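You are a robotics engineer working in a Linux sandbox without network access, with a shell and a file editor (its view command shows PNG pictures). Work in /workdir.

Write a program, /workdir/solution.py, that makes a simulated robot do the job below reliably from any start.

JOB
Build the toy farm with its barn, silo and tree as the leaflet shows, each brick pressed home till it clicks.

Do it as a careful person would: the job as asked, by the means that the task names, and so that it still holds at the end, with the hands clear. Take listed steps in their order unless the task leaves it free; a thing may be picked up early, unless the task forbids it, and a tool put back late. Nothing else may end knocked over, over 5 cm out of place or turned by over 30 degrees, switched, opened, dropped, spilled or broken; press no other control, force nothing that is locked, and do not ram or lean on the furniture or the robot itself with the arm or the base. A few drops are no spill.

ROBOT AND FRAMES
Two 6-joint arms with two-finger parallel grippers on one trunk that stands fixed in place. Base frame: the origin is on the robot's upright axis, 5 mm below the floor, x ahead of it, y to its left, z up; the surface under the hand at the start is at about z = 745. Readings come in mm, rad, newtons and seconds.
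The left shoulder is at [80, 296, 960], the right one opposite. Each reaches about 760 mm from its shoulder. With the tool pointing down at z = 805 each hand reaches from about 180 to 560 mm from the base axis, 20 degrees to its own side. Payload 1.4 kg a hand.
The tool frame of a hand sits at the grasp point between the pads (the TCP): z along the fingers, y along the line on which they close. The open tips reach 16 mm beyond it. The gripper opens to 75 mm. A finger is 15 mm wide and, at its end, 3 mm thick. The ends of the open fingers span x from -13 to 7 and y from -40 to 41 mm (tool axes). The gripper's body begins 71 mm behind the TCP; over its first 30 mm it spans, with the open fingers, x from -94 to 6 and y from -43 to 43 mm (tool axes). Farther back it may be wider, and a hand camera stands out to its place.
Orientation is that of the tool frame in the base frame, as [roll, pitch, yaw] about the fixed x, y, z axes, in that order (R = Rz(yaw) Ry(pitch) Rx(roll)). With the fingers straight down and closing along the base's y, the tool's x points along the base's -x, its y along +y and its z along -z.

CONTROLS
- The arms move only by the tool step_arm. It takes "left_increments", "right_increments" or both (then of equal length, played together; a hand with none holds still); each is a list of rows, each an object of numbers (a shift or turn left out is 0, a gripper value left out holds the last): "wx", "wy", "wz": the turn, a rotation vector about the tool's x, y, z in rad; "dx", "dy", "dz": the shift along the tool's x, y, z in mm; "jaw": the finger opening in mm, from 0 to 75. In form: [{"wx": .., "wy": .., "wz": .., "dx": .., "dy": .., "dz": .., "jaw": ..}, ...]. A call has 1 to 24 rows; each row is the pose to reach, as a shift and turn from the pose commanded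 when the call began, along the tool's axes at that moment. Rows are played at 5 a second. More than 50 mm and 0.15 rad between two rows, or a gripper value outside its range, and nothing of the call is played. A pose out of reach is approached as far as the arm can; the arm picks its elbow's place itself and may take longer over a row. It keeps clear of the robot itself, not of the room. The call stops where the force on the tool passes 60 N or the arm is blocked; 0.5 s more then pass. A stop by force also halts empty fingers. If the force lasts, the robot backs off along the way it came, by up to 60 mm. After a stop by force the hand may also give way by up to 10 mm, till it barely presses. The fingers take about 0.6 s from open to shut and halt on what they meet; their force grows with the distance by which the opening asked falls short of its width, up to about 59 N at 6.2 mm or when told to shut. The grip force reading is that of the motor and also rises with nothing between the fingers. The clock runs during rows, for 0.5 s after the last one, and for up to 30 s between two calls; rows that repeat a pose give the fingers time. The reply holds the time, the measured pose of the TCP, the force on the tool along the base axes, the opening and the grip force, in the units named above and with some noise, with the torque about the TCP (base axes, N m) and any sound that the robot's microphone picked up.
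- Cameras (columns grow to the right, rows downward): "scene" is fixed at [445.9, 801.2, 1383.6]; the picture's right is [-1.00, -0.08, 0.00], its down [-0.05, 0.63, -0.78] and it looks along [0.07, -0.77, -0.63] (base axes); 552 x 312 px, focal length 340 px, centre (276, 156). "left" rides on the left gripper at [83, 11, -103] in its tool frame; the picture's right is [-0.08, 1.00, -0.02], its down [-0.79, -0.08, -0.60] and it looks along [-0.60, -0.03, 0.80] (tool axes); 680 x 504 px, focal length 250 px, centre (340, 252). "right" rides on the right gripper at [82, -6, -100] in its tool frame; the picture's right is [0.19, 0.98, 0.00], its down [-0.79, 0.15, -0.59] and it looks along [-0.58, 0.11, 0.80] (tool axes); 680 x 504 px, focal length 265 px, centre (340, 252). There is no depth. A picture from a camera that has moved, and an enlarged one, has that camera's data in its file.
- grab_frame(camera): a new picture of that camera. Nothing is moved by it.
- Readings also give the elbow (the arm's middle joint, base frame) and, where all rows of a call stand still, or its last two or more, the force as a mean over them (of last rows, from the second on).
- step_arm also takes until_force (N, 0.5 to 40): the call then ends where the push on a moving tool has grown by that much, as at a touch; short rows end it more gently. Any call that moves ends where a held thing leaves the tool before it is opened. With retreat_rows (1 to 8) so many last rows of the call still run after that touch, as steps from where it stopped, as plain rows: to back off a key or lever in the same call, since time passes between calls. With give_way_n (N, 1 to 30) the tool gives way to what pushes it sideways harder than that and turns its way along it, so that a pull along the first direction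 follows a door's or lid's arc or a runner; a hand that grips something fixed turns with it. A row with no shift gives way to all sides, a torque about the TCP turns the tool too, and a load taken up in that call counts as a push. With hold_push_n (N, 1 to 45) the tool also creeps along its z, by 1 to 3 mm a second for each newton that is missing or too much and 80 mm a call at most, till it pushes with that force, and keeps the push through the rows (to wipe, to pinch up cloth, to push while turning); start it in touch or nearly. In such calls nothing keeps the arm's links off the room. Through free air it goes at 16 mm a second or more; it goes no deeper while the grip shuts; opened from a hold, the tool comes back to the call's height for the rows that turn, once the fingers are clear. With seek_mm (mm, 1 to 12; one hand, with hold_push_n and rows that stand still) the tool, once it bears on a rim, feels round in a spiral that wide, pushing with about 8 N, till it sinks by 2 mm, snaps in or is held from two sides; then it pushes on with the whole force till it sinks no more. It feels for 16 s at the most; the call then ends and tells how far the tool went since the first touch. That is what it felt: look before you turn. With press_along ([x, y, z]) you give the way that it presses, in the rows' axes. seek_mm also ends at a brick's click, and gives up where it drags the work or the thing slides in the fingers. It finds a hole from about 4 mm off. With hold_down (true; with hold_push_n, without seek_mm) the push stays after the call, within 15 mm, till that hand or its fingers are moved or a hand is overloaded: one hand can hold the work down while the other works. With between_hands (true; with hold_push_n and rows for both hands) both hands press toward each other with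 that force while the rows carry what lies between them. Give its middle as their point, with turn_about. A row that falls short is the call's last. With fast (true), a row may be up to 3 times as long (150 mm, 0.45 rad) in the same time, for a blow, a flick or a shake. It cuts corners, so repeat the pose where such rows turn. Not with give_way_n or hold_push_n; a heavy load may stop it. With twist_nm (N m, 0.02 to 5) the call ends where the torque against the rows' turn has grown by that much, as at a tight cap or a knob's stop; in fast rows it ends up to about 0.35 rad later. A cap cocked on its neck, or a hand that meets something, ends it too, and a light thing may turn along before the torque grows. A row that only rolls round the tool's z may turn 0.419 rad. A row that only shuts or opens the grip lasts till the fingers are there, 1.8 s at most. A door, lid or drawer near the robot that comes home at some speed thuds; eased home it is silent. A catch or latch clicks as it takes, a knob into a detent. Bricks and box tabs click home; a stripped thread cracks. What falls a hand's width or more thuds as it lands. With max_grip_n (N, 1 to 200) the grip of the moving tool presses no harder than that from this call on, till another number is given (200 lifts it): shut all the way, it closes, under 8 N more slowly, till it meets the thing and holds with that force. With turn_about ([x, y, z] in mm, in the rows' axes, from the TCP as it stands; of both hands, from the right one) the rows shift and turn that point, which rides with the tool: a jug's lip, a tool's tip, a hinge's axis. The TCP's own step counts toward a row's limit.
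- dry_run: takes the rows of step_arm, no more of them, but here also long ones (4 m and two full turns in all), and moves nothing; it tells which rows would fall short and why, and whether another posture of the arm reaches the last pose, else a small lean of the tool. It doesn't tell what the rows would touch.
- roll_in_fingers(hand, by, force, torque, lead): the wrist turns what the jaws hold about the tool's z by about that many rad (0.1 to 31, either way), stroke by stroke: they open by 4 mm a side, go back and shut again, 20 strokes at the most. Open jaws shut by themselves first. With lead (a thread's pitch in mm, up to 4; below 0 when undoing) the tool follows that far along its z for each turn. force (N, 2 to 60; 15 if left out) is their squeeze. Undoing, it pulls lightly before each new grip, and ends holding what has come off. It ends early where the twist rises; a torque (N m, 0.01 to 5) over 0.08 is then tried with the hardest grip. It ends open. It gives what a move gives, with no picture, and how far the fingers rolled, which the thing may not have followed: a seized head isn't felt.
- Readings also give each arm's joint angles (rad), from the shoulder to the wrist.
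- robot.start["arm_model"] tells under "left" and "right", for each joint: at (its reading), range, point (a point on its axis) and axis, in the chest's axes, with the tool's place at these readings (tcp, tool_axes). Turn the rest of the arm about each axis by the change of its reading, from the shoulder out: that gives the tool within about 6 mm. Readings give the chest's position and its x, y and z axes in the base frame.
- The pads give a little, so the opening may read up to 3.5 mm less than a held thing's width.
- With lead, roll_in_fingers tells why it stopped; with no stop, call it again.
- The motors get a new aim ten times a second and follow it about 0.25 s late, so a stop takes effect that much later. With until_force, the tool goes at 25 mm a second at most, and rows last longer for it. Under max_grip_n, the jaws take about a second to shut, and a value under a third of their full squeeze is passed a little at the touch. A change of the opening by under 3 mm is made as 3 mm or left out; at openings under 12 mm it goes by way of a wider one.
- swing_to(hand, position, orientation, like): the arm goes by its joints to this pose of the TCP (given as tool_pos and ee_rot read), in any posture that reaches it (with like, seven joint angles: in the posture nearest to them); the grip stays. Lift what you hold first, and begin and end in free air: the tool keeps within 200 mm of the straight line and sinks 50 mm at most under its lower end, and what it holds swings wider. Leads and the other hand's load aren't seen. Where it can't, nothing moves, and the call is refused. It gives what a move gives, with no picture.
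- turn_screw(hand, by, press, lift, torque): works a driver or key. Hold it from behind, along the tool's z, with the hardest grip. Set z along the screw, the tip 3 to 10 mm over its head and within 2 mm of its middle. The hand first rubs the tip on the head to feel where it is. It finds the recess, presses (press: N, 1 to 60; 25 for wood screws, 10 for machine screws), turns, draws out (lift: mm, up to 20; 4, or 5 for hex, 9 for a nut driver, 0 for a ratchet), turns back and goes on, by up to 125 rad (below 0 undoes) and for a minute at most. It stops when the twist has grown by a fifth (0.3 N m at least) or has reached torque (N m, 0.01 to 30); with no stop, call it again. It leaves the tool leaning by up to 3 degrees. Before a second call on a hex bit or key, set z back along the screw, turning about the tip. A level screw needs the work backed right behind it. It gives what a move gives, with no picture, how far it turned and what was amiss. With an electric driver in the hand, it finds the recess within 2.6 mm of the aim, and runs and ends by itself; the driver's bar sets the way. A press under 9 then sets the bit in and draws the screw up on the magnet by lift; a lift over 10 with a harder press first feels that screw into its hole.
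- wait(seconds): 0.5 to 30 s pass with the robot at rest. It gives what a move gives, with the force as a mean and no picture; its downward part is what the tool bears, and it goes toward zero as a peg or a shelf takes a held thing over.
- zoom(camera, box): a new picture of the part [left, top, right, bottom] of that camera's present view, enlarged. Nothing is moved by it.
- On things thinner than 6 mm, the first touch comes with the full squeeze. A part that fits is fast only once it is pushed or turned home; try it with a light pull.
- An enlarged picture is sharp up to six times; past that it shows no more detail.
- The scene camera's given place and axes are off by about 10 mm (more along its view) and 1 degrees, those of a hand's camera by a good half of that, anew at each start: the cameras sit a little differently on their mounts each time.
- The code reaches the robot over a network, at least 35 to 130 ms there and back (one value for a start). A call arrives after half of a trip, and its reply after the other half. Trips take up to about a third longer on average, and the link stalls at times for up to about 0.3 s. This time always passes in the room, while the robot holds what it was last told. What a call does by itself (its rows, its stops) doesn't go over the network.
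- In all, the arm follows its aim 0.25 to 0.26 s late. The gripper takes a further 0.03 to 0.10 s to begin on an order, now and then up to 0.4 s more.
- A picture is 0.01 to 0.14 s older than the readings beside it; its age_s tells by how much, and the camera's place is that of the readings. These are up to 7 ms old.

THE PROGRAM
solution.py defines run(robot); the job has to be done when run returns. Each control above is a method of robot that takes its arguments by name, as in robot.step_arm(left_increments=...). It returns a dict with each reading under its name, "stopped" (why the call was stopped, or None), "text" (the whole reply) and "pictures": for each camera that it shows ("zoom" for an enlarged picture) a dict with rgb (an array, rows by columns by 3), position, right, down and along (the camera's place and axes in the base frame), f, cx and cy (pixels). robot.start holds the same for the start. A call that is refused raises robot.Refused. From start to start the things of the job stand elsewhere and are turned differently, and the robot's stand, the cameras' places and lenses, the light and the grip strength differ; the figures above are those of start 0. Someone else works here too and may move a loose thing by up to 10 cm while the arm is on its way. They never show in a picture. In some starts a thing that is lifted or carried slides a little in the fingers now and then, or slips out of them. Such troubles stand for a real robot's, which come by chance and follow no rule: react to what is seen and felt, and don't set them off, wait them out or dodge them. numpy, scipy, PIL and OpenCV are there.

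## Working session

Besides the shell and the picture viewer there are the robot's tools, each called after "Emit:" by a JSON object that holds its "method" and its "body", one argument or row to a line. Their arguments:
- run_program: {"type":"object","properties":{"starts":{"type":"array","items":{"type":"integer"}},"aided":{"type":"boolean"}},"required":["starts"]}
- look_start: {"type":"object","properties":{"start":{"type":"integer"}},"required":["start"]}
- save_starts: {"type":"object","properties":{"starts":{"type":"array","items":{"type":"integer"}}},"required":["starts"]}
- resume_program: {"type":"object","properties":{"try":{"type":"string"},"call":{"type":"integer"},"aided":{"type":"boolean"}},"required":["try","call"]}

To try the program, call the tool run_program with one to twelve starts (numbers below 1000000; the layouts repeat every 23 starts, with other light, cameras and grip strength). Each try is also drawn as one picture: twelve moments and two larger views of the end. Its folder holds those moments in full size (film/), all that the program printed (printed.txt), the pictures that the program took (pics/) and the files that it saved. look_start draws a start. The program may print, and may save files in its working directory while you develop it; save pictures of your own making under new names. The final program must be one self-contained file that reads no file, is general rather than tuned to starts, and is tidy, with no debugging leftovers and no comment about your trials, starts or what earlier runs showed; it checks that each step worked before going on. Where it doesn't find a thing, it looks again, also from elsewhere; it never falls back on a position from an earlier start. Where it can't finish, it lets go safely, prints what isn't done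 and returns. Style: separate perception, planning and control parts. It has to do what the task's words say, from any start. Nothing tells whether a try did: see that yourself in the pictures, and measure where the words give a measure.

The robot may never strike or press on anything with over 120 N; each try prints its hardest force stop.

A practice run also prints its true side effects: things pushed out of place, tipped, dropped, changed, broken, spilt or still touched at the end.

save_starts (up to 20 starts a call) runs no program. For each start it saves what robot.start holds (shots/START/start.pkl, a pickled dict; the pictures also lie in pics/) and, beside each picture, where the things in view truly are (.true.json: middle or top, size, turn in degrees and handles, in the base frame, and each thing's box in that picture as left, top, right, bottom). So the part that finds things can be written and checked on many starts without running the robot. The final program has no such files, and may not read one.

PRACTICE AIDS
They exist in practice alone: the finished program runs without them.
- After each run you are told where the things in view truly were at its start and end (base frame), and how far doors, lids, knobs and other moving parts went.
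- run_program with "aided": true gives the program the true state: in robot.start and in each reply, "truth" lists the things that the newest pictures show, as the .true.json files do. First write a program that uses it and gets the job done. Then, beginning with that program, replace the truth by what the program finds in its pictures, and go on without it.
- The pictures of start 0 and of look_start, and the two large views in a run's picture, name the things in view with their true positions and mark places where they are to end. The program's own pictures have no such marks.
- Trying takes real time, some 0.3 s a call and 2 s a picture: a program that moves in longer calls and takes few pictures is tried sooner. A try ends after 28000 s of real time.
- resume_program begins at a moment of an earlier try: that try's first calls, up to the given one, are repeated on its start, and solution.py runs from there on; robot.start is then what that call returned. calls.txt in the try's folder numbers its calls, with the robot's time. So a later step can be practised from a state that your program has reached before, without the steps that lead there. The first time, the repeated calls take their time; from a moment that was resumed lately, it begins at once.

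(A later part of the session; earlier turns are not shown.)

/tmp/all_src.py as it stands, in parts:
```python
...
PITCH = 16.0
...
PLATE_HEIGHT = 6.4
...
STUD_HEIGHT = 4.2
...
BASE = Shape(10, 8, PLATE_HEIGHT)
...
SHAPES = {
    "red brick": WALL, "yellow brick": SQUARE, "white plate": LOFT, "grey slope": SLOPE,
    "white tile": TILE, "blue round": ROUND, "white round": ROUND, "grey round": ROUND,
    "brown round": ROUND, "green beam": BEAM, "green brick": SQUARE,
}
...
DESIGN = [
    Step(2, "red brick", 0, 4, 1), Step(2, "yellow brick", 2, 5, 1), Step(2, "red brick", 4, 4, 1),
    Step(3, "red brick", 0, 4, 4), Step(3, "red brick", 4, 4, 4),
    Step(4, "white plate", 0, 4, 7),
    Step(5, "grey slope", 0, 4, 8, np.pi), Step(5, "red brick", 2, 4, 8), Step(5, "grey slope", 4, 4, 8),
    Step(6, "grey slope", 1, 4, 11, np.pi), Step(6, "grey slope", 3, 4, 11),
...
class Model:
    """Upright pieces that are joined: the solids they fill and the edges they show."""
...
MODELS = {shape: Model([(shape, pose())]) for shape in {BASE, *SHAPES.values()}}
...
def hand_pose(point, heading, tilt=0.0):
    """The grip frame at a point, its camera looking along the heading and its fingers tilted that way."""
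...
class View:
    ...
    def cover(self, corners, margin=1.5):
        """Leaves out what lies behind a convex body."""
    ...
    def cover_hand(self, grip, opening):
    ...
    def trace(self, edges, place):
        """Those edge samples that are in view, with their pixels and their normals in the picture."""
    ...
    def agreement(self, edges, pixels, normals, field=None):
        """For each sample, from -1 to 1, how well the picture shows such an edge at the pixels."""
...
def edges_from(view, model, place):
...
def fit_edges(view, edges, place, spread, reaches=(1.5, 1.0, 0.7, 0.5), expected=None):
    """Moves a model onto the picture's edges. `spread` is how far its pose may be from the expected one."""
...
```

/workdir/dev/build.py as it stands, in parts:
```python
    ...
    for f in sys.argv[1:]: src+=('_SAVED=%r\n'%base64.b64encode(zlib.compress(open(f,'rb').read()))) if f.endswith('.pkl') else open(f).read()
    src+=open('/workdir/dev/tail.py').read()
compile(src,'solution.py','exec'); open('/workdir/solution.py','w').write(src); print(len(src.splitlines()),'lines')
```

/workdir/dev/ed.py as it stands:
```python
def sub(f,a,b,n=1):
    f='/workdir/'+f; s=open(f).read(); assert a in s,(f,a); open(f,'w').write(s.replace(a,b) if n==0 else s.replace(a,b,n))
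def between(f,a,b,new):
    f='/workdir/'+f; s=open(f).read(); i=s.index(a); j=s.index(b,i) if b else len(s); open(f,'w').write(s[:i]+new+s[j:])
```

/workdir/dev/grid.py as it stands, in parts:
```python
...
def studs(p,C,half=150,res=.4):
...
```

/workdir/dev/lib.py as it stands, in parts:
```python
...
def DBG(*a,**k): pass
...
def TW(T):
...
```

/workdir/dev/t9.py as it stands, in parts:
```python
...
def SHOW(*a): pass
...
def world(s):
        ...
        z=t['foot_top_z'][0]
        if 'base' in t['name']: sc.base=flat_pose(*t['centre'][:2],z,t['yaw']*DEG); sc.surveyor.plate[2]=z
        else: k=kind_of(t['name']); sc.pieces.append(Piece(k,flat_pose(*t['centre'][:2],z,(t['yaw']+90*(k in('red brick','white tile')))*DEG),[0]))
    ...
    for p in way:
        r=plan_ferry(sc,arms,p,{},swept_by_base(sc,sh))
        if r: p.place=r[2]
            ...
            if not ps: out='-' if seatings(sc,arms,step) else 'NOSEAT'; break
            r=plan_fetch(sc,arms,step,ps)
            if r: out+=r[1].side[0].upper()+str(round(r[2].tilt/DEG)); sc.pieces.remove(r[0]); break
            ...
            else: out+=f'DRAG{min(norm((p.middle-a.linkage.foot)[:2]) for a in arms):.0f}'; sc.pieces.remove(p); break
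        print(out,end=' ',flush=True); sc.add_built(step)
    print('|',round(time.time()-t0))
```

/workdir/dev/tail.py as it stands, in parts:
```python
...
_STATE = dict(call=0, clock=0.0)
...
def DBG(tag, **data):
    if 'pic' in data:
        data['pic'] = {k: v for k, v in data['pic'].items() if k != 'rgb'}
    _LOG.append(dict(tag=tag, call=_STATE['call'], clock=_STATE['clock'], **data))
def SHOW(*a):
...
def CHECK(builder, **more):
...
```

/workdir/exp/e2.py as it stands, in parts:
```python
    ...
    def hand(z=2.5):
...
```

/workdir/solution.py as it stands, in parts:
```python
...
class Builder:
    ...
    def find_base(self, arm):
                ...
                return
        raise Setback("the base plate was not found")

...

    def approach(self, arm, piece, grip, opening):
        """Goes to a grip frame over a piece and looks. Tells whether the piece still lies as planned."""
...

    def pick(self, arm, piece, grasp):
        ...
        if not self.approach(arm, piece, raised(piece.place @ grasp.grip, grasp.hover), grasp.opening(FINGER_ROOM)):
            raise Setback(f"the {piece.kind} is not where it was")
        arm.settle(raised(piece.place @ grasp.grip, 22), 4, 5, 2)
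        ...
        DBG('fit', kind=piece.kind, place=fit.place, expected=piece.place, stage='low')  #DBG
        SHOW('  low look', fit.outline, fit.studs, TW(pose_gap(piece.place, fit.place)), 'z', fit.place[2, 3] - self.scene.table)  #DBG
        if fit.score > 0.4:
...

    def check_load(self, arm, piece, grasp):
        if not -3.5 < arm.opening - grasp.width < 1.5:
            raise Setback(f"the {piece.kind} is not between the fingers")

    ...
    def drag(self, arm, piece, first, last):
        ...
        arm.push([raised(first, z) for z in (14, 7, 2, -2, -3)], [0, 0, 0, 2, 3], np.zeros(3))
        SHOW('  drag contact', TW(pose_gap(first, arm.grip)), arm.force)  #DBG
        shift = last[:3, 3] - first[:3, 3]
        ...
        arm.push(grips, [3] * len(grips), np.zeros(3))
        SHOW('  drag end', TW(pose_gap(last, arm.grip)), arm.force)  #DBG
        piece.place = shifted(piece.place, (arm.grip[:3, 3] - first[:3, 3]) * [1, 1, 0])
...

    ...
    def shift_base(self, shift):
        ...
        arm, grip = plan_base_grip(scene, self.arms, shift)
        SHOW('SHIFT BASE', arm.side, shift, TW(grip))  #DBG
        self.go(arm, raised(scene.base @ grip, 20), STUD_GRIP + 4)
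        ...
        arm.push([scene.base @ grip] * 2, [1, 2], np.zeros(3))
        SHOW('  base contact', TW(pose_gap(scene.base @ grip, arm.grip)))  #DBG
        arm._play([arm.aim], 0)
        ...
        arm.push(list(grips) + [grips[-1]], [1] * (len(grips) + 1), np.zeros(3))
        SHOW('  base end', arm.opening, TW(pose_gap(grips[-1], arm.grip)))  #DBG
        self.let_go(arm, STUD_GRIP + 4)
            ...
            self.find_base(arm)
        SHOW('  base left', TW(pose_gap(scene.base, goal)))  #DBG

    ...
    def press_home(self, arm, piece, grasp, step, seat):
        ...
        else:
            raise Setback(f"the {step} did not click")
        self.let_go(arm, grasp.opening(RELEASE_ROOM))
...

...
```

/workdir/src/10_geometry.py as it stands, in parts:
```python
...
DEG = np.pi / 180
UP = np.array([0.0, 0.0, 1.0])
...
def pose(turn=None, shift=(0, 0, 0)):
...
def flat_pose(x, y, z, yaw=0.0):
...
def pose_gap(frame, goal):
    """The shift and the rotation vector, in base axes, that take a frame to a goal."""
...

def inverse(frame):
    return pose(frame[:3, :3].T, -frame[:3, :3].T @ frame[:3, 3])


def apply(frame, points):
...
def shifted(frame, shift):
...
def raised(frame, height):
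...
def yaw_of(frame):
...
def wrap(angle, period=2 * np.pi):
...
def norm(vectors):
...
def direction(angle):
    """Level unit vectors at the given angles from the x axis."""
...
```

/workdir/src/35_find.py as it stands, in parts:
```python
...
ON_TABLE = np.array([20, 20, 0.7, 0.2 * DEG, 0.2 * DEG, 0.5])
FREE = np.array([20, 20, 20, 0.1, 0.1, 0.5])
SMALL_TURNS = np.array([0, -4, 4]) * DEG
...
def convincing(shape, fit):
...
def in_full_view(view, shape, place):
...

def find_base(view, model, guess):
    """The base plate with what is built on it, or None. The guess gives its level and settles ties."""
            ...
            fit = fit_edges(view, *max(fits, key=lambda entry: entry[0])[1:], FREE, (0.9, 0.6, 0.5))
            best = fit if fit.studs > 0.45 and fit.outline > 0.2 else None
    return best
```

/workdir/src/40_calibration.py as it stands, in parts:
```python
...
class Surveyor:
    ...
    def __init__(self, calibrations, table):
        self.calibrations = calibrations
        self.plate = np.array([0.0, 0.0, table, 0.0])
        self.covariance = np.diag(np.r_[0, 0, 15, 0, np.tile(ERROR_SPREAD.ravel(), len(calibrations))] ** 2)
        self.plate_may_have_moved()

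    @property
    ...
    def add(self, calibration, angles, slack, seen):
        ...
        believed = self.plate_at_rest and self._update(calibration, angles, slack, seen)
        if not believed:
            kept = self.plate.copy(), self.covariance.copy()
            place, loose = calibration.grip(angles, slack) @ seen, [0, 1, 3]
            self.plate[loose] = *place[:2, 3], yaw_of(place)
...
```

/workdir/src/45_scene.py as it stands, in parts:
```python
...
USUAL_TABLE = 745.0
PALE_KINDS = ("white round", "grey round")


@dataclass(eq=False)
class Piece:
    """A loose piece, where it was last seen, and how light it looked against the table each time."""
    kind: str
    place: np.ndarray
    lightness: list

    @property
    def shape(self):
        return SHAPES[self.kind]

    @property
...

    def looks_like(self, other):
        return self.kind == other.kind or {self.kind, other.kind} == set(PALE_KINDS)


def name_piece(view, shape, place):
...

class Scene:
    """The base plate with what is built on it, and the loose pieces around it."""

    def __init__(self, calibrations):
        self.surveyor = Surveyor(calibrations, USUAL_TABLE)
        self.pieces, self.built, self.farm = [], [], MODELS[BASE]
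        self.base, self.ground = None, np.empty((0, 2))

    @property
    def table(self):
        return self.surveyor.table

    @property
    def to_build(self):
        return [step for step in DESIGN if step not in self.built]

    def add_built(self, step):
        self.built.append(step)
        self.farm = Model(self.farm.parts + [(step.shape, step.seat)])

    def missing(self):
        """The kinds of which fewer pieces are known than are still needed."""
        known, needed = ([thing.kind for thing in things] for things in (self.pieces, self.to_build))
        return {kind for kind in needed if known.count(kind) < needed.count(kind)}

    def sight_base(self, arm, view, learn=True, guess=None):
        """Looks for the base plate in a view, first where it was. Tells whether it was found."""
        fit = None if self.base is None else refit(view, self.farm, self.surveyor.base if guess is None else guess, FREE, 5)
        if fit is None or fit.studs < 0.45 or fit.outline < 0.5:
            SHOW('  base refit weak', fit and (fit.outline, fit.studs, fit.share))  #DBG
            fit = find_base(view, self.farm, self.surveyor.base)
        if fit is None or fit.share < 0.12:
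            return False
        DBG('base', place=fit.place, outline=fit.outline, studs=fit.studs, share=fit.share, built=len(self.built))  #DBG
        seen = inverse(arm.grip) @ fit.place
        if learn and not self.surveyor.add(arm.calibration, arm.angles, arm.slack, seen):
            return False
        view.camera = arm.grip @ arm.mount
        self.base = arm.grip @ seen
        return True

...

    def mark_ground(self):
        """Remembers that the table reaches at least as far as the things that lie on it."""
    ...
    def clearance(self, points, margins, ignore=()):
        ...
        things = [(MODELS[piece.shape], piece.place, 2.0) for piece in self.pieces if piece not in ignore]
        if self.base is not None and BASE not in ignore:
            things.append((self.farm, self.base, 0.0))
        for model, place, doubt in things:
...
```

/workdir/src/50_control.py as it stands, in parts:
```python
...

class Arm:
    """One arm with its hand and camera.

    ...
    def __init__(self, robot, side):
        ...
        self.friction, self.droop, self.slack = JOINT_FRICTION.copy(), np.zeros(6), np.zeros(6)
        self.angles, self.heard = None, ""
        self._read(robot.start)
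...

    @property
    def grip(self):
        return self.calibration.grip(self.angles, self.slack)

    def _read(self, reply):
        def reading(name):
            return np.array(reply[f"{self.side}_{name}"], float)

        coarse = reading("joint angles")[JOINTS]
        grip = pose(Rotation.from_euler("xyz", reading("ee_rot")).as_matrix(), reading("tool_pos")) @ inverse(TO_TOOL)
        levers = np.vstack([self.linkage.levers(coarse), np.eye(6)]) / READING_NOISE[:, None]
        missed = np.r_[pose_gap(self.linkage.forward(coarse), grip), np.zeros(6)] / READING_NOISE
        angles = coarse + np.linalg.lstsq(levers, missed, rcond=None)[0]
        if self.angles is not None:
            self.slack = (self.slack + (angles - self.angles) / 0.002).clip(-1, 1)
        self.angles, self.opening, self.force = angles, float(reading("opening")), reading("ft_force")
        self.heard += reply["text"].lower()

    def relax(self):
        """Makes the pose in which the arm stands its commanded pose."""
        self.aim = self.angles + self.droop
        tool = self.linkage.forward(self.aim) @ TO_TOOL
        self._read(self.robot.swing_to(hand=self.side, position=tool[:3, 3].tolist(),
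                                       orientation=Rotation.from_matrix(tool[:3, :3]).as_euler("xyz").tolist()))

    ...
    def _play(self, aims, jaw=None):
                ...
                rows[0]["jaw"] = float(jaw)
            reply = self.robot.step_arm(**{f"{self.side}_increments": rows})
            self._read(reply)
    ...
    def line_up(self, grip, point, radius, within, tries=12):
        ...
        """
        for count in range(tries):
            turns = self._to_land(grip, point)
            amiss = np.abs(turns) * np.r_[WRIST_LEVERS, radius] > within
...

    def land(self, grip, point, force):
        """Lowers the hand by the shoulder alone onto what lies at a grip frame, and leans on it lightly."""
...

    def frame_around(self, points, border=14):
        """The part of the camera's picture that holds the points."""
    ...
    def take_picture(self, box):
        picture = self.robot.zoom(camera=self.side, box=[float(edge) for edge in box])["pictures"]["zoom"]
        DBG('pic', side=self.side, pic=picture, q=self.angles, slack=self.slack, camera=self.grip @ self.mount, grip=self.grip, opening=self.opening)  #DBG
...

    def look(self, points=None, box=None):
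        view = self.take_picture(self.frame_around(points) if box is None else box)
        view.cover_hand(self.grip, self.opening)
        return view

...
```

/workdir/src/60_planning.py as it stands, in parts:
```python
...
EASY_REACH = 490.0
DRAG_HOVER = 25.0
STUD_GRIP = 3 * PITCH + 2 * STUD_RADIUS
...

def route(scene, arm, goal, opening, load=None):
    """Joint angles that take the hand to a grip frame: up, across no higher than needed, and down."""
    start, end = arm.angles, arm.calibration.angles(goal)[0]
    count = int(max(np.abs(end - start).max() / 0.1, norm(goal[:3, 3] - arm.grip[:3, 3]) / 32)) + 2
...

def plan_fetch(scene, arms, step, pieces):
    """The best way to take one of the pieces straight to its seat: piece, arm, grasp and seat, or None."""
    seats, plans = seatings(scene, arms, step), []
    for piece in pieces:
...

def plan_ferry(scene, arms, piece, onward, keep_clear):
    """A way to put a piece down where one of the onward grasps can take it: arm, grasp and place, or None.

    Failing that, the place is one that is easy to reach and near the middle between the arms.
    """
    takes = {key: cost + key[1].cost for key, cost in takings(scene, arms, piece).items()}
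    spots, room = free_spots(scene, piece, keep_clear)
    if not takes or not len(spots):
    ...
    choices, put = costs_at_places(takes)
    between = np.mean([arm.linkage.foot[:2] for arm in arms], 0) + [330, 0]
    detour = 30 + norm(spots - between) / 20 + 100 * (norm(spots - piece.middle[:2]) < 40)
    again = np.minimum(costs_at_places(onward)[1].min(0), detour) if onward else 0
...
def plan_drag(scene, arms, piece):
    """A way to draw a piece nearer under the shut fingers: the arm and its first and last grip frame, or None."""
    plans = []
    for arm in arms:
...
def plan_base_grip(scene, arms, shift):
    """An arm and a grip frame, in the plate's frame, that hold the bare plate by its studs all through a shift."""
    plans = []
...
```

```bash
cd /workdir && python - <<'E'
import sys; sys.path.insert(0,'dev')
from ed import *
# ---- finder: lattice neighbours
sub('src/35_find.py','def find_base(view, model, guess):','''def on_right_studs(view, model, fit):
    """Studs look alike, so a fit can be whole pitches off. This steps it to where most of the model agrees."""
    edges, place = edges_from(view, model, fit.place), fit.place
    for _ in range(8):
        options = [place @ flat_pose(x * PITCH, y * PITCH, 0) for x, y in itertools.product((0, -1, 1), repeat=2)]
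        place = max(options, key=lambda option: (view.agreement(*view.trace(edges, option)) - 0.3).sum())
        if place is options[0]:
            break
    if norm(place[:3, 3] - fit.place[:3, 3]) < 1:
        return fit
    SHOW('  base stepped', TW(inverse(fit.place) @ place))  #DBG
    return fit_edges(view, edges_from(view, model, place), place, FREE, (0.9, 0.6, 0.5))


def find_base(view, model, guess):''')
sub('src/35_find.py','''            best = fit if fit.studs > 0.45 and fit.outline > 0.2 else None''','''            fit = on_right_studs(view, model, fit)
            best = fit if fit.studs > 0.45 and fit.outline > 0.35 and fit.share > 0.5 else None''')
# ---- calibration
sub('src/40_calibration.py','''        self.plate = np.array([0.0, 0.0, table, 0.0])
        self.covariance = np.diag(np.r_[0, 0, 15, 0, np.tile(ERROR_SPREAD.ravel(), len(calibrations))] ** 2)
        self.plate_may_have_moved()
''','''        self.plate = np.array([0.0, 0.0, table, -np.pi / 2])
        self.start_afresh()

    def start_afresh(self):
        for calibration in self.calibrations:
            calibration.errors = USUAL_ERRORS.copy()
        self.covariance = np.diag(np.r_[0, 0, 15, 0, np.tile(ERROR_SPREAD.ravel(), len(self.calibrations))] ** 2)
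        self.plate_at_rest = self.surprised = False
''')
sub('src/40_calibration.py','''        if not believed:
            kept''','''        if not believed:
            self.surprised |= self.plate_at_rest
            kept''')
# ---- scene
between('src/45_scene.py','class Scene:','    def mark_ground','''class Scene:
    """The base plate with what is built on it, the loose pieces, and the spots where pieces went missing."""

    def __init__(self, calibrations):
        self.surveyor = Surveyor(calibrations, USUAL_TABLE)
        self.pieces, self.lost_at = [], []
        self.base, self.ground = None, np.empty((0, 2))
        self.set_built([])

    @property
    def table(self):
        return self.surveyor.table

    @property
    def to_build(self):
        return [step for step in DESIGN if step not in self.built]

    def set_built(self, steps):
        parts = [(step.shape, step.seat) for step in steps]
        self.built, self.farm = steps, Model([(BASE, pose())] + parts)
        self.buildings = Model(parts) if parts else None

    def stock(self, kind):
        """The known pieces that look like a kind, and how many more they are than the design still needs."""
        pieces = [piece for piece in self.pieces if look_alike(piece.kind, kind)]
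        return pieces, len(pieces) - sum(look_alike(step.kind, kind) for step in self.to_build)

    def missing(self):
        return [kind for kind in SHAPES if self.stock(kind)[1] < 0]

    def candidates(self, kind):
        """The pieces of a kind. White and grey differ little, so the darkest pale round counts as the grey one."""
        pieces = sorted(self.stock(kind)[0], key=lambda piece: np.mean(piece.lightness))
        return {"grey round": pieces[:1], "white round": pieces[1:]}.get(kind, pieces)

    def sight_base(self, arm, view, learn=True, guess=None):
        """Looks for the base plate in a view, first where it was. Tells whether it was found."""
        fit = None
        if self.base is not None:
            fit = refit(view, self.farm, self.surveyor.base if guess is None else guess, FREE, 5)
            fit = on_right_studs(view, self.farm, fit)
        if fit is None or fit.studs < 0.45 or fit.outline < 0.45 or fit.share < 0.12:
            SHOW('  base refit weak', fit and (fit.outline, fit.studs, fit.share))  #DBG
            fit = find_base(view, self.farm, self.surveyor.base)
        if fit is None:
            return False
        DBG('base', place=fit.place, outline=fit.outline, studs=fit.studs, share=fit.share, built=len(self.built))  #DBG
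        seen = inverse(arm.grip) @ fit.place
        if learn and not self.surveyor.add(arm.calibration, arm.angles, arm.slack, seen):
            return False
        view.camera = arm.grip @ arm.mount
        self.base = arm.grip @ seen
        return True

    def sight_pieces(self, view):
        """Brings the list of loose pieces up to date with a view."""
        for shape, seat in self.farm.parts:
            view.cover(apply(self.base @ seat, shape.outline), 0)
        unseen = list(self.pieces)
        for shape, fit in find_shapes(view, self.table):
            found = name_piece(view, shape, fit.place)
            near = [piece for piece in unseen if norm(piece.middle[:2] - fit.place[:2, 3]) < 20]
            same = [piece for piece in near if found and look_alike(piece.kind, found.kind)]
            unseen = [piece for piece in unseen if piece not in near]
            if not found or not in_full_view(view, shape, fit.place):
                continue
            if same:
                same[0].place = fit.place
                same[0].lightness += found.lightness
            else:
                SHOW('  new', found.kind, found.middle, yaw_of(found.place) / DEG, fit.outline, fit.studs, [p.kind for p in near])  #DBG
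                self.pieces = [piece for piece in self.pieces if piece not in near] + [found]
        for piece in unseen:
            if in_full_view(view, piece.shape, piece.place):
                fit = refit(view, MODELS[piece.shape], piece.place, ON_TABLE, 8, SMALL_TURNS)
                if convincing(piece.shape, fit):
                    piece.place = fit.place
                else:
                    SHOW('  gone', piece.kind, piece.middle, fit.outline, fit.studs)  #DBG
                    self.forget(piece)

    def forget(self, piece):
        self.pieces.remove(piece)
        self.lost_at.append(piece.middle)

''')
sub('src/45_scene.py','''
    def looks_like(self, other):
        return self.kind == other.kind or {self.kind, other.kind} == set(PALE_KINDS)
''','''

def look_alike(kind, other):
    return kind == other or {kind, other} == {"white round", "grey round"}
''')
sub('src/45_scene.py','''PALE_KINDS = ("white round", "grey round")
''','')
sub('src/45_scene.py','''        if self.base is not None and BASE not in ignore:
            things.append((self.farm, self.base, 0.0))''','''        farm = self.buildings if BASE in ignore else self.farm
        if self.base is not None and farm:
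            things.append((farm, self.base, 0.0))''')
# ---- control
f='src/50_control.py'
sub(f,'''class Arm:
''','''@dataclass
class Load:
    """A piece between the fingers, the grasp that took it, and its pose in the grip frame."""
    piece: Piece
    grasp: "Grasp"
    in_hand: np.ndarray
    tries: int = 0


class Arm:
''')
sub(f,'''self.angles, self.heard = None, ""''','''self.angles, self.load, self.heard = None, None, ""''')
sub(f,'''    def _read(self, reply):''','''    @property
    def carried(self):
        """The pose of the piece in the hand."""
        return self.grip @ self.load.in_hand

    def _call(self, control, **arguments):
        try:
            reply = getattr(self.robot, control)(**arguments)
        except self.robot.Refused as refusal:
            raise Setback(f"the {self.side} arm was refused: {refusal}") from refusal
        self.heard += reply["text"].lower()
        return reply

    def _read(self, reply):''')
sub(f,'''        self.heard += reply["text"].lower()

    def relax''','''
    def relax''')
sub(f,'''self._read(self.robot.swing_to(hand=self.side, position=tool[:3, 3].tolist(),
                                       orientation=''','''self._read(self._call("swing_to", hand=self.side, position=tool[:3, 3].tolist(),
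                              orientation=''')
sub(f,'''self.robot.step_arm(**{f"{self.side}_increments": rows})''','''self._call("step_arm", **{f"{self.side}_increments": rows})''')
sub(f,'''self.robot.zoom(camera=self.side,''','''self._call("zoom", camera=self.side,''')
between(f,'''        for count in range(tries):
            turns = self._to_land''','    def land(','''        urge = np.zeros(6)
        for count in range(tries):
            turns, before = self._to_land(grip, point), self.angles
            amiss = np.abs(turns) * np.r_[WRIST_LEVERS, radius] > within + 0.02 * count
            SHOW('    line up', np.round(turns * np.r_[0, 400, WRIST_LEVERS[2:], radius], 2).tolist(), self.angles * 1000 % 100, self.friction * 1000, self.droop * 1000)  #DBG
            if not amiss.any():
                break
            self.follow([before + (turns + urge * np.sign(turns)) * amiss], decided=True)
            urge = (urge + 0.0015) * amiss * (np.abs(self.angles - before) < 0.0006)
        return count == 0

''')
sub(f,'''    def frame_around(''','''    def set_fingers(self, jaw):
        self._play([self.aim], jaw)

    def frame_around(''')
sub(f,'''    def look(self, points=None, box=None):
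        view = self.take_picture(self.frame_around(points) if box is None else box)
        view.cover_hand(self.grip, self.opening)
''','''    def look(self, points=None, box=None, at_load=False):
        """A view of some points, or of a part of the camera's picture, with the hand left out."""
        view = self.take_picture(self.frame_around(points) if box is None else box)
        view.cover_hand(self.grip, self.opening)
        if self.load and not at_load:
            view.cover(apply(self.carried, self.load.piece.shape.outline), 4)
''')
# ---- planning
f='src/60_planning.py'
sub(f,'''def route(scene, arm, goal, opening, load=None):
    """Joint angles that take the hand to a grip frame: up, across no higher than needed, and down."""
''','''def route(scene, arm, goal, opening):
    """Joint angles that take the hand to a grip frame: up, across no higher than needed, and down."""
    load = arm.load and apply(arm.load.in_hand, arm.load.piece.shape.skin)
''')
sub(f,'''def plan_ferry(scene, arms, piece, onward, keep_clear):
    """A way to put a piece down where one of the onward grasps can take it: arm, grasp and place, or None.
''','''def plan_ferry(scene, piece, takes, onward, keep_clear):
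    """One of the ways to take a piece, and where to put it for one of the onward ones: arm, grasp and place, or None.
''')
sub(f,'''for key, cost in takings(scene, arms, piece).items()}
    spots''','''for key, cost in takes.items()}
    spots''')
sub(f,'''    between = np.mean([arm.linkage.foot[:2] for arm in arms], 0) + [330, 0]
    detour = 30 + norm(spots - between)''','''    detour = 30 + norm(spots - BETWEEN_ARMS)''')
sub(f,'''DRAG_HOVER =''','''BETWEEN_ARMS = np.array([390.0, 0.0])
DRAG_HOVER =''')
sub(f,'''hold the bare plate by its studs''','''hold the plate by its studs''')
E
cat > src/70_job.py <<'E'
# ======================================================================================
# The job: moving about and looking
# ======================================================================================

SURVEY_BOXES = [(155, 0, 525, 274), (0, 0, 370, 274), (310, 0, 680, 274)]
# Spots that the left hand's camera is pointed at, in rounds; the right one takes their mirror images.
SURVEY_SPOTS = [[(300, 250), (460, 300), (650, 250)], [(620, 450), (420, 520), (260, 480)], [(320, 40), (600, 40)]]
BASE_SPOTS = [(460, 0), (600, 0), (460, 200), (460, -200), (330, 0)]


def disc(point, radius):
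    return point + radius * direction(np.arange(8) * np.pi / 4)


class Scout:
    """Takes the hands from place to place, one at a time, and keeps the scene up to date with their cameras."""

    def __init__(self, arms, scene):
        self.arms, self.scene, self.parked = arms, scene, set()

    def park(self, arm):
        if arm not in self.parked:
            side = np.sign(arm.linkage.foot[1])
            rest = hand_pose([290, side * 460, self.scene.table + 170], side * 0.6)
            arm.follow(route(self.scene, arm, rest, FULLY_OPEN), FULLY_OPEN)
            self.parked.add(arm)

    def go(self, arm, grip, opening=None):
        """Takes a hand to a grip frame, once the other arm is out of the way."""
        for other in self.arms:
            if other is not arm:
                self.park(other)
        self.parked.discard(arm)
        arm.follow(route(self.scene, arm, grip, max(arm.opening, opening or 0)), opening)

    def go_to_see(self, arm, point, height, turn=0.0, tilt=10 * DEG):
        grip = vantage(self.scene, arm, np.array([*point[:2], self.scene.table]), height, turn, tilt)
        if grip is not None:
            self.go(arm, grip, None if arm.load else FULLY_OPEN)
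        return grip is not None

    def nearest_arm(self, point):
        """The arm to look at a point with: the one that holds a piece, or else the nearer one."""
        return min(self.arms, key=lambda arm: (not arm.load, norm(point - arm.linkage.foot)))

    def find_base(self, arm):
        scene = self.scene
        spots = [] if scene.base is None else [scene.base[:2, 3]]
        for turn, spot in itertools.product((0, 0.8), spots + BASE_SPOTS):
            if self.go_to_see(arm, spot, 270, turn) and any(scene.sight_base(arm, arm.look(box=box)) for box in SURVEY_BOXES):
                return
        raise Setback("the base plate was not found")

    def view_base(self, arm, height, turn=0.0, tilt=10 * DEG):
        """A close view in which the whole farm was found, or None."""
        scene = self.scene
        if self.go_to_see(arm, scene.base[:3, 3], height, turn, tilt):
            view = arm.look(apply(scene.base, list(itertools.product(*zip(scene.farm.low, scene.farm.high)))))
            if scene.sight_base(arm, view):
                return view
        return None

    def calibrate(self):
        """Learns the arms' errors from views of the base plate, and over again if it was moved meanwhile."""
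        for arm in self.arms:
            spot = arm.linkage.foot * [0, 0.5, 0] + [430, 0, 0]
            if not any(self.go_to_see(arm, spot, 270, turn) and arm.find_mount() for turn in (0, 0.6, -0.6)):
                print(f"The {arm.side} camera does not show the fingers clearly; going by its given place.")
        for _ in range(3):
            self.scene.surveyor.start_afresh()
            for arm in self.arms[::-1]:
                self.find_base(arm)
                for height, turn, tilt in ((190, -60, 0), (200, 0, 30), (190, 60, 10), (180, 0, 0)):
                    if not self.view_base(arm, height, turn * DEG, tilt * DEG):
                        self.find_base(arm)
            if self.view_base(self.arms[1], 200) and not self.scene.surveyor.surprised:
                return
            SHOW('CALIBRATE AGAIN')  #DBG

    def survey(self, turn=0.0, height=290):
        """Looks over the table until no piece is missing."""
        for number, spots in enumerate(SURVEY_SPOTS):
            for arm, (x, y) in itertools.product(self.arms[::1 if number % 2 else -1], spots):
                spot = x, y * np.sign(arm.linkage.foot[1])
                if self.scene.missing() and self.go_to_see(arm, spot, height, turn, 5 * DEG):
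                    for box in SURVEY_BOXES:
                        self.scene.sight_pieces(arm.look(box=box))
        self.scene.mark_ground()

    def inspect(self, point, radius=100, turn=0.0):
        arm = self.nearest_arm(point)
        if self.go_to_see(arm, point, 90 + radius, turn) or self.go_to_see(arm, point, 290, turn):
            self.scene.sight_pieces(arm.look(disc(point, radius)))

    def take_stock(self, wanted):
        """Makes the known pieces agree with what the design still needs, as far as looking can."""
        scene = self.scene
        for kind in SHAPES:
            for piece in scene.stock(kind)[0]:
                if scene.stock(kind)[1] > 0 and piece in scene.pieces and not piece.confirmed:
                    SHOW('SURPLUS', piece.kind, piece.middle)  #DBG
                    self.inspect(piece.middle)
            for piece in scene.stock(kind)[0]:
                piece.confirmed = scene.stock(kind)[1] > 0
        spots, scene.lost_at = scene.lost_at, []
        for (radius, turn), spot in itertools.product(((150, 0), (110, 1.2), (110, -1.2)), spots):
            if scene.missing():
                SHOW('SEARCH', scene.missing(), spot)  #DBG
                self.inspect(spot, radius, turn)
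        if spots or wanted in scene.missing():
            self.survey()
        for turn in (0.9, -0.9):
            if wanted in scene.missing():
                self.survey(turn, 250)
        if wanted in scene.missing():
            raise Defeat(f"a {wanted} is missing")


# ======================================================================================
# The job: handling the pieces
# ======================================================================================

IN_HAND = np.array([3, 3, 3, 2 * DEG, 2 * DEG, 0.2])
NEAR_TABLE = np.array([20, 20, 2, 0.2 * DEG, 0.2 * DEG, 0.5])
PRESS_FORCES = (12, 18, 24, 30, 38, 46)
TIPS = np.zeros(3)


class Handler:
    """The things that a hand does with a piece or with the base plate. Each raises a Setback if it fails."""

    def __init__(self, scene, scout):
        self.scene, self.scout = scene, scout

    def approach(self, arm, piece, grasp):
        """Goes to above a piece and makes sure that it still lies as planned, with room for the fingers."""
        scene, planned, opening = self.scene, piece.place, grasp.opening(FINGER_ROOM)
        self.scout.go(arm, raised(planned @ grasp.grip, grasp.hover), opening)
        scene.sight_pieces(arm.look(disc(piece.middle, piece.shape.radius + 45)))
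        gap = pose_gap(planned, piece.place)
        turn = wrap(gap[5], piece.shape.period)
        piece.place = piece.place @ flat_pose(0, 0, 0, turn - gap[5])
        SHOW('  approach', piece in scene.pieces, gap[:3], turn / DEG)  #DBG
        if piece not in scene.pieces or norm(gap[:2]) > 10 or abs(turn) > 8 * DEG:
            raise Setback(f"the {piece.kind} is not where it was")
        if hand_clearance(scene, arm, [piece.place @ grasp.grip], opening, ignore=[piece]) < -2:
            raise Setback(f"there is no room to take the {piece.kind}")

    def pick(self, arm, piece, grasp):
        shape = piece.shape
        SHOW('PICK', piece.kind, arm.side, piece.middle, 'tilt', grasp.tilt / DEG, 'width', grasp.width)  #DBG
        self.approach(arm, piece, grasp)
        arm.settle(raised(piece.place @ grasp.grip, 22), 4, 5, 2)
        arm.move(raised(piece.place @ grasp.grip, 1.5))
        fit = refit(arm.look(apply(piece.place, shape.outline)), MODELS[shape], piece.place, NEAR_TABLE, 6, SMALL_TURNS)
        DBG('fit', kind=piece.kind, place=fit.place, expected=piece.place, stage='low')  #DBG
        SHOW('  low look', fit.outline, fit.studs, TW(pose_gap(piece.place, fit.place)), 'z', fit.place[2, 3] - self.scene.table)  #DBG
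        if fit.score < 0.35:
            self.scene.forget(piece)
            raise Setback(f"the {piece.kind} is not between the fingers")
        piece.place = fit.place
        arm.settle(piece.place @ grasp.grip, 1.8, 1.5 if shape.height > PLATE_HEIGHT else 0.8)
        arm.ease(0, 1)
        SHOW('  gripped', arm.opening, TW(inverse(arm.grip) @ piece.place @ grasp.grip))  #DBG
        if not grasp.fits(arm.opening):
            self.scene.forget(piece)
            self.let_go(arm, grasp.opening(FINGER_ROOM))
            raise Setback(f"the fingers did not close squarely on the {piece.kind}")
        self.scene.pieces.remove(piece)
        arm.load = Load(piece, grasp, inverse(arm.grip) @ piece.place)
        arm.load.in_hand[1, 3] = 0
        arm.move(raised(arm.grip, 15))

    def sight_load(self, arm, view):
        """Finds how the piece sits in the fingers, and leaves it out of the view."""
        load, shape = arm.load, arm.load.piece.shape
        if not load.grasp.fits(arm.opening):
            raise Setback(f"the {load.piece.kind} has slipped")
        fit = refit(view, MODELS[shape], arm.carried, IN_HAND, 5, SMALL_TURNS)
        DBG('fit', kind=load.piece.kind, place=fit.place, expected=arm.carried, stage='hand')  #DBG
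        SHOW('  in hand', fit.outline, fit.studs, TW(inverse(arm.grip) @ fit.place @ inverse(load.in_hand)))  #DBG
        load.in_hand = inverse(arm.grip) @ fit.place
        view.cover(apply(fit.place, shape.outline))

    def let_go(self, arm, opening):
        arm.ease(rows=3)
        arm.ease(opening, 1)
        arm.load = None

    def put_down(self, arm, place):
        scene, load = self.scene, arm.load
        SHOW('PUT', load.piece.kind, place[:3, 3])  #DBG
        self.scout.go(arm, raised(place @ inverse(load.in_hand), 15))
        self.sight_load(arm, arm.look(apply(arm.carried, load.piece.shape.outline), at_load=True))
        grip = place @ inverse(load.in_hand)
        arm.push([raised(grip, height) for height in (8, 3, 0, -1, -1)], [0, 0, 1, 2, 2], load.in_hand[:3, 3])
        SHOW('  put z', arm.carried[2, 3] - scene.table)  #DBG
        if arm.carried[2, 3] > scene.table + 5:
            raise Setback(f"something lies where the {load.piece.kind} was to go")
        load.piece.place = flat_pose(*arm.carried[:2, 3], scene.table, yaw_of(arm.carried))
        self.let_go(arm, load.grasp.opening(FINGER_ROOM))
        scene.pieces.append(load.piece)
        arm.move(raised(arm.grip, 30))

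    def drag(self, arm, piece, first, last):
        """Draws a piece across the table under the shut fingers."""
        SHOW('DRAG', piece.kind, arm.side, piece.middle, last[:3, 3] - first[:3, 3], first[:3, 2])  #DBG
        self.scout.go(arm, raised(first, DRAG_HOVER), 0)
        arm.push([raised(first, height) for height in (14, 7, 2, -2, -3)], [0, 0, 0, 2, 3], TIPS)
        SHOW('  drag contact', TW(pose_gap(first, arm.grip)), arm.force)  #DBG
        shift = last[:3, 3] - first[:3, 3]
        grips = shifted(raised(first, -3), np.linspace(0, shift, int(norm(shift) / 10) + 2))
        arm.push(grips, [3] * len(grips), TIPS)
        SHOW('  drag end', TW(pose_gap(last, arm.grip)), arm.force)  #DBG
        self.scene.lost_at.append(piece.middle)
        piece.place = shifted(piece.place, (arm.grip[:3, 3] - first[:3, 3]) * [1, 1, 0])
        arm.ease()
        arm.move(raised(arm.grip, DRAG_HOVER))
        self.scout.inspect(piece.middle)

    def shift_base(self, arm, grip, shift):
        """Slides the base plate over the table, holding it by its studs."""
        scene = self.scene
        planned = scene.base
        SHOW('SHIFT BASE', arm.side, shift, TW(grip))  #DBG
        self.scout.go(arm, raised(planned @ grip, 20), STUD_GRIP + 4)
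        if not scene.sight_base(arm, arm.look(disc((planned @ grip)[:3, 3], 70))) or not about_same(planned, scene.base):
            raise BaseMoved()
        arm.settle(raised(scene.base @ grip, 6), 1.0, 1.5)
        arm.push([scene.base @ grip] * 2, [1, 2], TIPS)
        SHOW('  base contact', TW(pose_gap(scene.base @ grip, arm.grip)))  #DBG
        arm.set_fingers(0)
        start = arm.grip
        grips = shifted(start, np.linspace(0, shift, int(norm(shift) / 10) + 2))
        scene.surveyor.plate_may_have_moved()
        try:
            arm.push([*grips, grips[-1]], [1] * (len(grips) + 1), TIPS)
        finally:
            SHOW('  base end', arm.opening, TW(pose_gap(grips[-1], arm.grip)))  #DBG
            self.let_go(arm, STUD_GRIP + 4)
            scene.surveyor.plate[:2] += (arm.grip - start)[:2, 3]
            scene.base = scene.surveyor.base
        arm.move(raised(arm.grip, HOVER))
        self.scout.find_base(arm)
        SHOW('  base left', TW(pose_gap(scene.base, shifted(planned, shift))))  #DBG

    def sight_seat(self, arm, seat, learn=False, expected=None):
        """Looks at the held piece and the plate together, and gives the piece's pose in its seat's frame."""
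        scene = self.scene
        before, beneath = scene.base, apply(scene.base, seat[:3, 3] * [0.75, 0.75, 0])
        view = arm.look(np.vstack([apply(arm.carried, arm.load.piece.shape.outline), disc(beneath, 58)]), at_load=True)
        self.sight_load(arm, view)
        guess = None if expected is None else arm.carried @ inverse(seat @ expected)
        if not scene.sight_base(arm, view, learn, guess) or not about_same(before, scene.base):
            raise BaseMoved()
        return inverse(scene.base @ seat) @ arm.carried

    def grip_over(self, arm, seat, height, aside=0.0):
        return self.scene.base @ shifted(seat, UP * height + aside) @ inverse(arm.load.in_hand)

    def set_on_studs(self, arm, seat, aside):
        """Lines the piece up just over its studs and lowers it. Tells whether the studs have entered it."""
        load = arm.load
        arm.settle(self.grip_over(arm, seat, 7, 0.3 * aside), 2.0, 1.8)
        for within in (0.3, 0.4, 0.5, 0.6):
            off = self.sight_seat(arm, seat)
            SHOW('  aligned', np.round(TW(off), 2).tolist())  #DBG
            if arm.line_up(self.grip_over(arm, seat, STUD_HEIGHT), load.in_hand[:3, 3], load.piece.shape.radius, within):
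                break
        arm.land(self.grip_over(arm, seat, STUD_HEIGHT), load.in_hand[:3, 3], 7)
        self.scene.surveyor.plate_may_have_moved()
        if "click" in arm.heard:
            return True
        off = self.sight_seat(arm, seat, expected=flat_pose(0, 0, 2))
        SHOW('  touch', load.piece.kind, np.round(TW(off), 2).tolist(), arm.force)  #DBG
        return off[2, 3] < STUD_HEIGHT - 0.3

    def press(self, arm, seat):
        """Presses harder and harder till the piece clicks. Tells whether it is home."""
        for force in PRESS_FORCES:
            if "click" in arm.heard:
                break
            square = pose(self.grip_over(arm, seat, 0), arm.grip[:3, 3])
            arm.push([square] * 2, [force - 2, force], arm.load.in_hand[:3, 3])
        SHOW('  press', arm.load.piece.kind, "click" in arm.heard, force, arm.force)  #DBG
        return "click" in arm.heard or abs(self.sight_seat(arm, seat, expected=pose())[2, 3]) < 0.5

    def attach(self, arm, step, seat):
        """Carries the held piece to its seat, presses it home and lets go."""
        scene, load = self.scene, arm.load
        aside = away_from_neighbours(scene, step)
        SHOW('PLACE', step, arm.side, aside)  #DBG
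        load.tries += 1
        self.scout.go(arm, self.grip_over(arm, seat, SEAT_HOVER if norm(aside) else 18, 4 * aside))
        off = self.sight_seat(arm, seat, learn=True)
        SHOW('  hover', TW(off))  #DBG
        if norm(aside):
            arm.settle(self.grip_over(arm, seat, 26, 4 * aside), 2.5, 3)
            arm.move(self.grip_over(arm, seat, 8, 4 * aside))
        arm.heard = ""
        for _ in range(5):
            if self.set_on_studs(arm, seat, aside) and self.press(arm, seat):
                break
            arm.ease(rows=3)
            arm.hop(2.5)
        else:
            raise Setback(f"the {step} did not click")
        self.leave_attached(arm, step)

    def leave_attached(self, arm, step):
        self.let_go(arm, arm.load.grasp.opening(RELEASE_ROOM))
        self.scene.set_built(self.scene.built + [step])
        arm.heard = ""
        arm.move(raised(arm.grip, 35))


# ======================================================================================
# The job: what to do next
# ======================================================================================


class Builder:
    """Works through the design, and finds back to a safe state after each setback."""

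    def __init__(self, robot):
        self.arms = [Arm(robot, side) for side in ("left", "right")]
        self.scene = Scene([arm.calibration for arm in self.arms])
        self.scout = Scout(self.arms, self.scene)
        self.handler = Handler(self.scene, self.scout)
        self.site = None

    def bring_nearer(self, pieces, onward, keep_clear):
        """Moves one of the pieces to where it is of more use: in the hand if it can be taken, else by dragging."""
        scene = self.scene
        pieces = sorted(pieces, key=lambda piece: norm(piece.middle - self.scout.nearest_arm(piece.middle).linkage.foot))
        for piece in pieces:
            plan = plan_ferry(scene, piece, takings(scene, self.arms, piece), onward, keep_clear)
            if plan:
                arm, grasp, place = plan
                self.handler.pick(arm, piece, grasp)
                return self.handler.put_down(arm, place)
        for piece in pieces:
            self.scout.inspect(piece.middle)
            plan = piece in scene.pieces and plan_drag(scene, self.arms, piece)
            if plan:
                return self.handler.drag(plan[0], piece, *plan[1:])
        raise Setback(f"the {pieces[0].kind} cannot be reached")

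    def prepare_site(self):
        """Does the next thing toward a base plate on which the arms reach every seat."""
        scene = self.scene
        shift = plan_base_shift(scene, self.arms)
        plan = norm(shift) and plan_base_grip(scene, self.arms, shift)
        if pieces_in_way(scene, shift):
            self.bring_nearer(pieces_in_way(scene, shift), {}, swept_by_base(scene, shift))
        elif plan:
            self.handler.shift_base(*plan, shift)
        else:
            self.site = scene.base

    def deliver(self, arm, step):
        """Attaches the held piece if that can be done, or else puts it down."""
        scene, load = self.scene, arm.load
        seats = seatings(scene, self.arms, step) if load.step is step else {}
        if (arm, load.grasp) in seats and load.tries < 2:
            return self.handler.attach(arm, step, seats[arm, load.grasp][1])
        load.piece.place = arm.carried
        plan = plan_ferry(scene, load.piece, {(arm, load.grasp): 0}, costs_of(seats), swept_by_base(scene, 0))
        if not plan:
            raise Setback(f"there is no room to put the {load.piece.kind} down")
        return self.handler.put_down(arm, plan[2])

    def advance(self, step):
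        """Does the next thing that a step needs."""
        scene = self.scene
        for arm in self.arms:
            if arm.load:
                return self.deliver(arm, step)
        self.scout.take_stock(step.kind)
        if self.site is None or not about_same(self.site, scene.base):
            return self.prepare_site()
        seats = seatings(scene, self.arms, step)
        plan = plan_fetch(scene, self.arms, seats, scene.candidates(step.kind))
        if not plan:
            return self.bring_nearer(scene.candidates(step.kind), costs_of(seats), swept_by_base(scene, 0))
        piece, arm, grasp, seat = plan
        self.handler.pick(arm, piece, grasp)
        arm.load.step = step
        return self.handler.attach(arm, step, seat)

    def recover(self, setback):
        """Gets the hands into free air, and looks at what the setback may have changed."""
        scene = self.scene
        for arm in self.arms:
            if arm in self.scout.parked:
                continue
            if arm.load and arm.load.step and "click" in arm.heard:
                self.handler.leave_attached(arm, arm.load.step)
            elif arm.load and arm.opening < PLATE_HEIGHT / 2:
                SHOW('DROPPED', arm.load.piece.kind, arm.carried[:3, 3] - UP * scene.table, inverse(scene.base) @ arm.carried[:, 3])  #DBG
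                scene.lost_at.append(np.r_[arm.carried[:2, 3], scene.table])
                arm.load = None
            arm.ease(rows=3)
            arm.move(raised(arm.grip, HOVER))
            if isinstance(setback, BaseMoved):
                self.scout.find_base(arm)
            elif arm.load:
                self.scout.inspect(np.r_[arm.carried[:2, 3], scene.table])

    def persist(self, action, done, patience):
        """Repeats an action until something is done, recovering from setbacks on the way."""
        trouble = None
        for _ in range(patience):
            CHECK(self)  #DBG
            try:
                if trouble:
                    self.recover(trouble)
                    trouble = None
                if not done():
                    action()
            except Setback as setback:
                SHOW('SETBACK', setback)  #DBG
                print(f"Setback: {setback}.")
                trouble = setback
            if done() and not trouble:
                return
        raise Defeat(trouble or "there was no headway")

    def build(self):
        scene = self.scene
        self.persist(self.scout.calibrate, lambda: scene.base is not None, 4)
        for step in DESIGN:
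            self.persist(lambda: self.advance(step), lambda: step in scene.built, 24)

    def finish(self):
        for arm in self.arms:
            self.scout.park(arm)


def run(robot):
    builder = Builder(robot)
    try:
        builder.build()
    except Defeat as defeat:
        print(f"Giving up: {defeat}.")
    builder.finish()
    print("Not done:", ", ".join(map(str, builder.scene.to_build)))
E
python - <<'E'
import sys; sys.path.insert(0,'/workdir/dev')
from ed import *
f='src/50_control.py'
sub(f,'''@dataclass
class Load:''','''class BaseMoved(Setback):
    def __init__(self):
        super().__init__("the base plate is not where it was")


class Defeat(Exception):
    """The job cannot be finished."""


@dataclass
class Load:''')
sub(f,'''the grasp that took it, and its pose in the grip frame."""''','''the grasp that took it, its pose in the grip frame, and the step it is for."""''')
sub(f,'''    tries: int = 0''','''    step: Step = None
    tries: int = 0''')
sub('src/45_scene.py','''    lightness: list
''','''    lightness: list
    confirmed: bool = False
''')
f='src/60_planning.py'
sub(f,'''    @property
    def hover(self):''','''    def fits(self, opening):
        return -3.5 < opening - self.width < 1.5

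    @property
    def hover(self):''')
sub(f,'def plan_fetch(scene, arms, step, pieces):','''def costs_of(seats):
    return {key: cost for key, (cost, _) in seats.items()}


def plan_fetch(scene, arms, seats, pieces):''')
sub(f,'''    seats, plans = seatings(scene, arms, step), []''','''    plans = []''')
sub('src/10_geometry.py','''def inverse(frame):''','''def about_same(frame, other):
    gap = pose_gap(frame, other)
    return norm(gap[:2]) < 14 and abs(gap[5]) < 7 * DEG


def inverse(frame):''')
t='dev/t9.py'
sub(t,"plan_ferry(sc,arms,p,","plan_ferry(sc,p,takings(sc,arms,p),",0)
sub(t,"plan_fetch(sc,arms,step,ps)","plan_fetch(sc,arms,seatings(sc,arms,step),ps)")
sub(t,"sc.add_built(step)","sc.set_built(sc.built+[step])")
sub(t,"t['yaw']*DEG); sc.surveyor","wrap(t['yaw']*DEG+np.pi/2,np.pi)-np.pi/2); sc.surveyor")
E
(timeout 550 python dev/t9.py 0 1 2 3 4 5 6 7 8 9 10 > /tmp/a.txt 2>&1 &  timeout 550 python dev/t9.py 11 12 13 14 15 16 17 18 19 20 21 22 > /tmp/b.txt 2>&1; wait); cat /tmp/a.txt /tmp/b.txt
```

```text
0 shift [0 0 0] 0 0.6 | R16 R16 R16 R16 R24 L16 L16 r32R16 R16 L16 L24 DRAG645 R16 R24 L24 - - - - - | 14
1 shift [-48 -24   0] 0 0.5 | R8 R8 R8 L24 l32R16 DRAG619 R8 DRAG636 R8 l16L24 DRAG712 R8 R16 R8 R8 - - - - - | 14
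2 shift [0 0 0] 0 0.5 | L8 R16 R16 R8 R8 R8 L8 L16 R16 l8L16 DRAG649 l39L16 R8 R24 l32R8 - - - - - | 19
3 shift [-168  -96    0] 1 0.5 | R8 L16 R8 L16 R24 L16 L16 L24 R8 l8R16 L24 L16 R8 l39R16 R24 - - - - - | 16
4 shift [0 0 0] 0 0.5 | L16 L16 L8 r32L16 R24 L8 L16 r8L16 L8 L8 L16 L16 L16 R16 R16 - - - - - | 16
5 shift [  12 -120    0] 1 0.5 | R16 R16 r39R16 l8R16 l16R8 DRAG663 R24 l8R16 r24R16 DRAG640 DRAG607 l8R16 R16 R24 r32R8 - - - - - | 19
6 shift [0 0 0] 0 0.5 | L8 L8 L16 l39L16 r8L8 L8 L24 r8L16 L8 r8L16 r16L16 L8 L8 L16 L16 - - - - - | 16
7 shift [-36  48   0] 1 0.5 | L8 L8 L8 L8 l32L8 L8 L8 r8L16 L8 r8L16 DRAG552 L8 L16 L16 L16 - - - - - | 14
8 shift [0 0 0] 0 0.5 | R24 L24 l32L8 R24 R24 L8 L8 r39L8 L8 L8 DRAG562 L8 L16 R24 L16 - - - - - | 15
9 shift [-60  48   0] 1 0.5 | L16 L16 L16 L16 L8 L16 r8L16 L24 r39L16 DRAG556 DRAG592 L16 L8 R16 L8 - - - - - | 15
10 shift [-36  24   0] 0 0.5 | L8 L16 R24 L24 R24 L8 L16 r8L16 L16 l24L16 DRAG661 L24 L8 l32L8 R16 - - - - - | 23
11 shift [0 0 0] 0 0.5 | L16 L16 L16 L16 R16 L16 r16L24 r32L16 r39L16 R24 r32R24 L16 L8 L8 L8 - - - - - | 19
12 shift [0 0 0] 0 0.4 | L16 l32R16 R16 L16 L16 L16 R16 l32L16 R16 R24 L8 L16 L8 L16 L16 - - - - - | 22
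13 shift [-96  12   0] 1 0.5 | R8 L8 L8 L8 L16 L8 R8 r24R16 L8 L8 L8 l39L16 L16 R24 L16 - - - - - | 15
14 shift [0 0 0] 0 0.5 | R16 R16 R16 L24 R24 L24 R16 l24R16 R16 L24 DRAG642 DRAG633 L16 l32L16 R8 - - - - - | 26
15 shift [-120   12    0] 1 0.5 | L8 L8 L16 R16 R24 DRAG633 L8 r32L16 r16L16 L8 l8L8 L24 L16 l39L16 L24 - - - - - | 18
16 shift [-48   0   0] 1 0.5 | R16 R16 R16 R16 l8R16 DRAG622 R16 l8R16 R16 r8R16 l8R16 l16R16 R8 l24R8 R8 - - - - - | 18
17 shift [-84  48   0] 0 0.5 | r8L16 L24 r8L24 r32L24 r8L16 L8 L8 DRAG622 r8L16 DRAG658 DRAG666 L8 L16 L16 l32L16 - - - - - | 18
18 shift [0 0 0] 0 0.5 | L8 R24 L16 L24 R24 L8 L8 R24 R24 L8 R24 L8 L8 L8 DRAG650 - - - - - | 20
19 shift [0 0 0] 0 0.5 | L8 r8L16 L16 r16L16 R24 L8 L8 r8L8 L8 L8 l32L8 L8 L8 R16 R24 - - - - - | 19
20 shift [0 0 0] 0 0.5 | L16 r8L16 L16 L16 L24 DRAG717 L16 l32L16 r8L16 L24 r16L16 DRAG652 L16 DRAG686 r39L8 - - - - - | 21
21 shift [0 0 0] 0 0.5 | R8 L16 R16 L8 R16 L16 R8 L24 R8 R24 L16 L16 R8 R8 R8 - - - - - | 14
22 shift [-84   0   0] 0 0.5 | L8 r8L8 L8 L16 L16 L8 r8L8 r16L8 L16 r8L16 DRAG531 L8 L16 l32L16 L16 - - - - - | 15
```

```bash
cd /workdir && python - <<'E'
import sys; sys.path.insert(0,'/workdir/dev')
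from ed import *
f='src/70_job.py'
sub(f,'''        arm.heard = ""
        for _ in range(5):''','''        for _ in range(5):''')
sub(f,'''        load.tries += 1
''','''        load.tries, arm.heard = load.tries + 1, ""
''')
sub(f,'''        arm.heard = ""
        arm.move(raised(arm.grip, 35))''','''        arm.move(raised(arm.grip, 35))''')
sub('dev/tail.py',"""if k != 'rgb'}
""","""if k != 'rgb'}; data['truth'] = _STATE.pop('truth', None)
""")
E
python dev/build.py
```

```text
2100 lines
```

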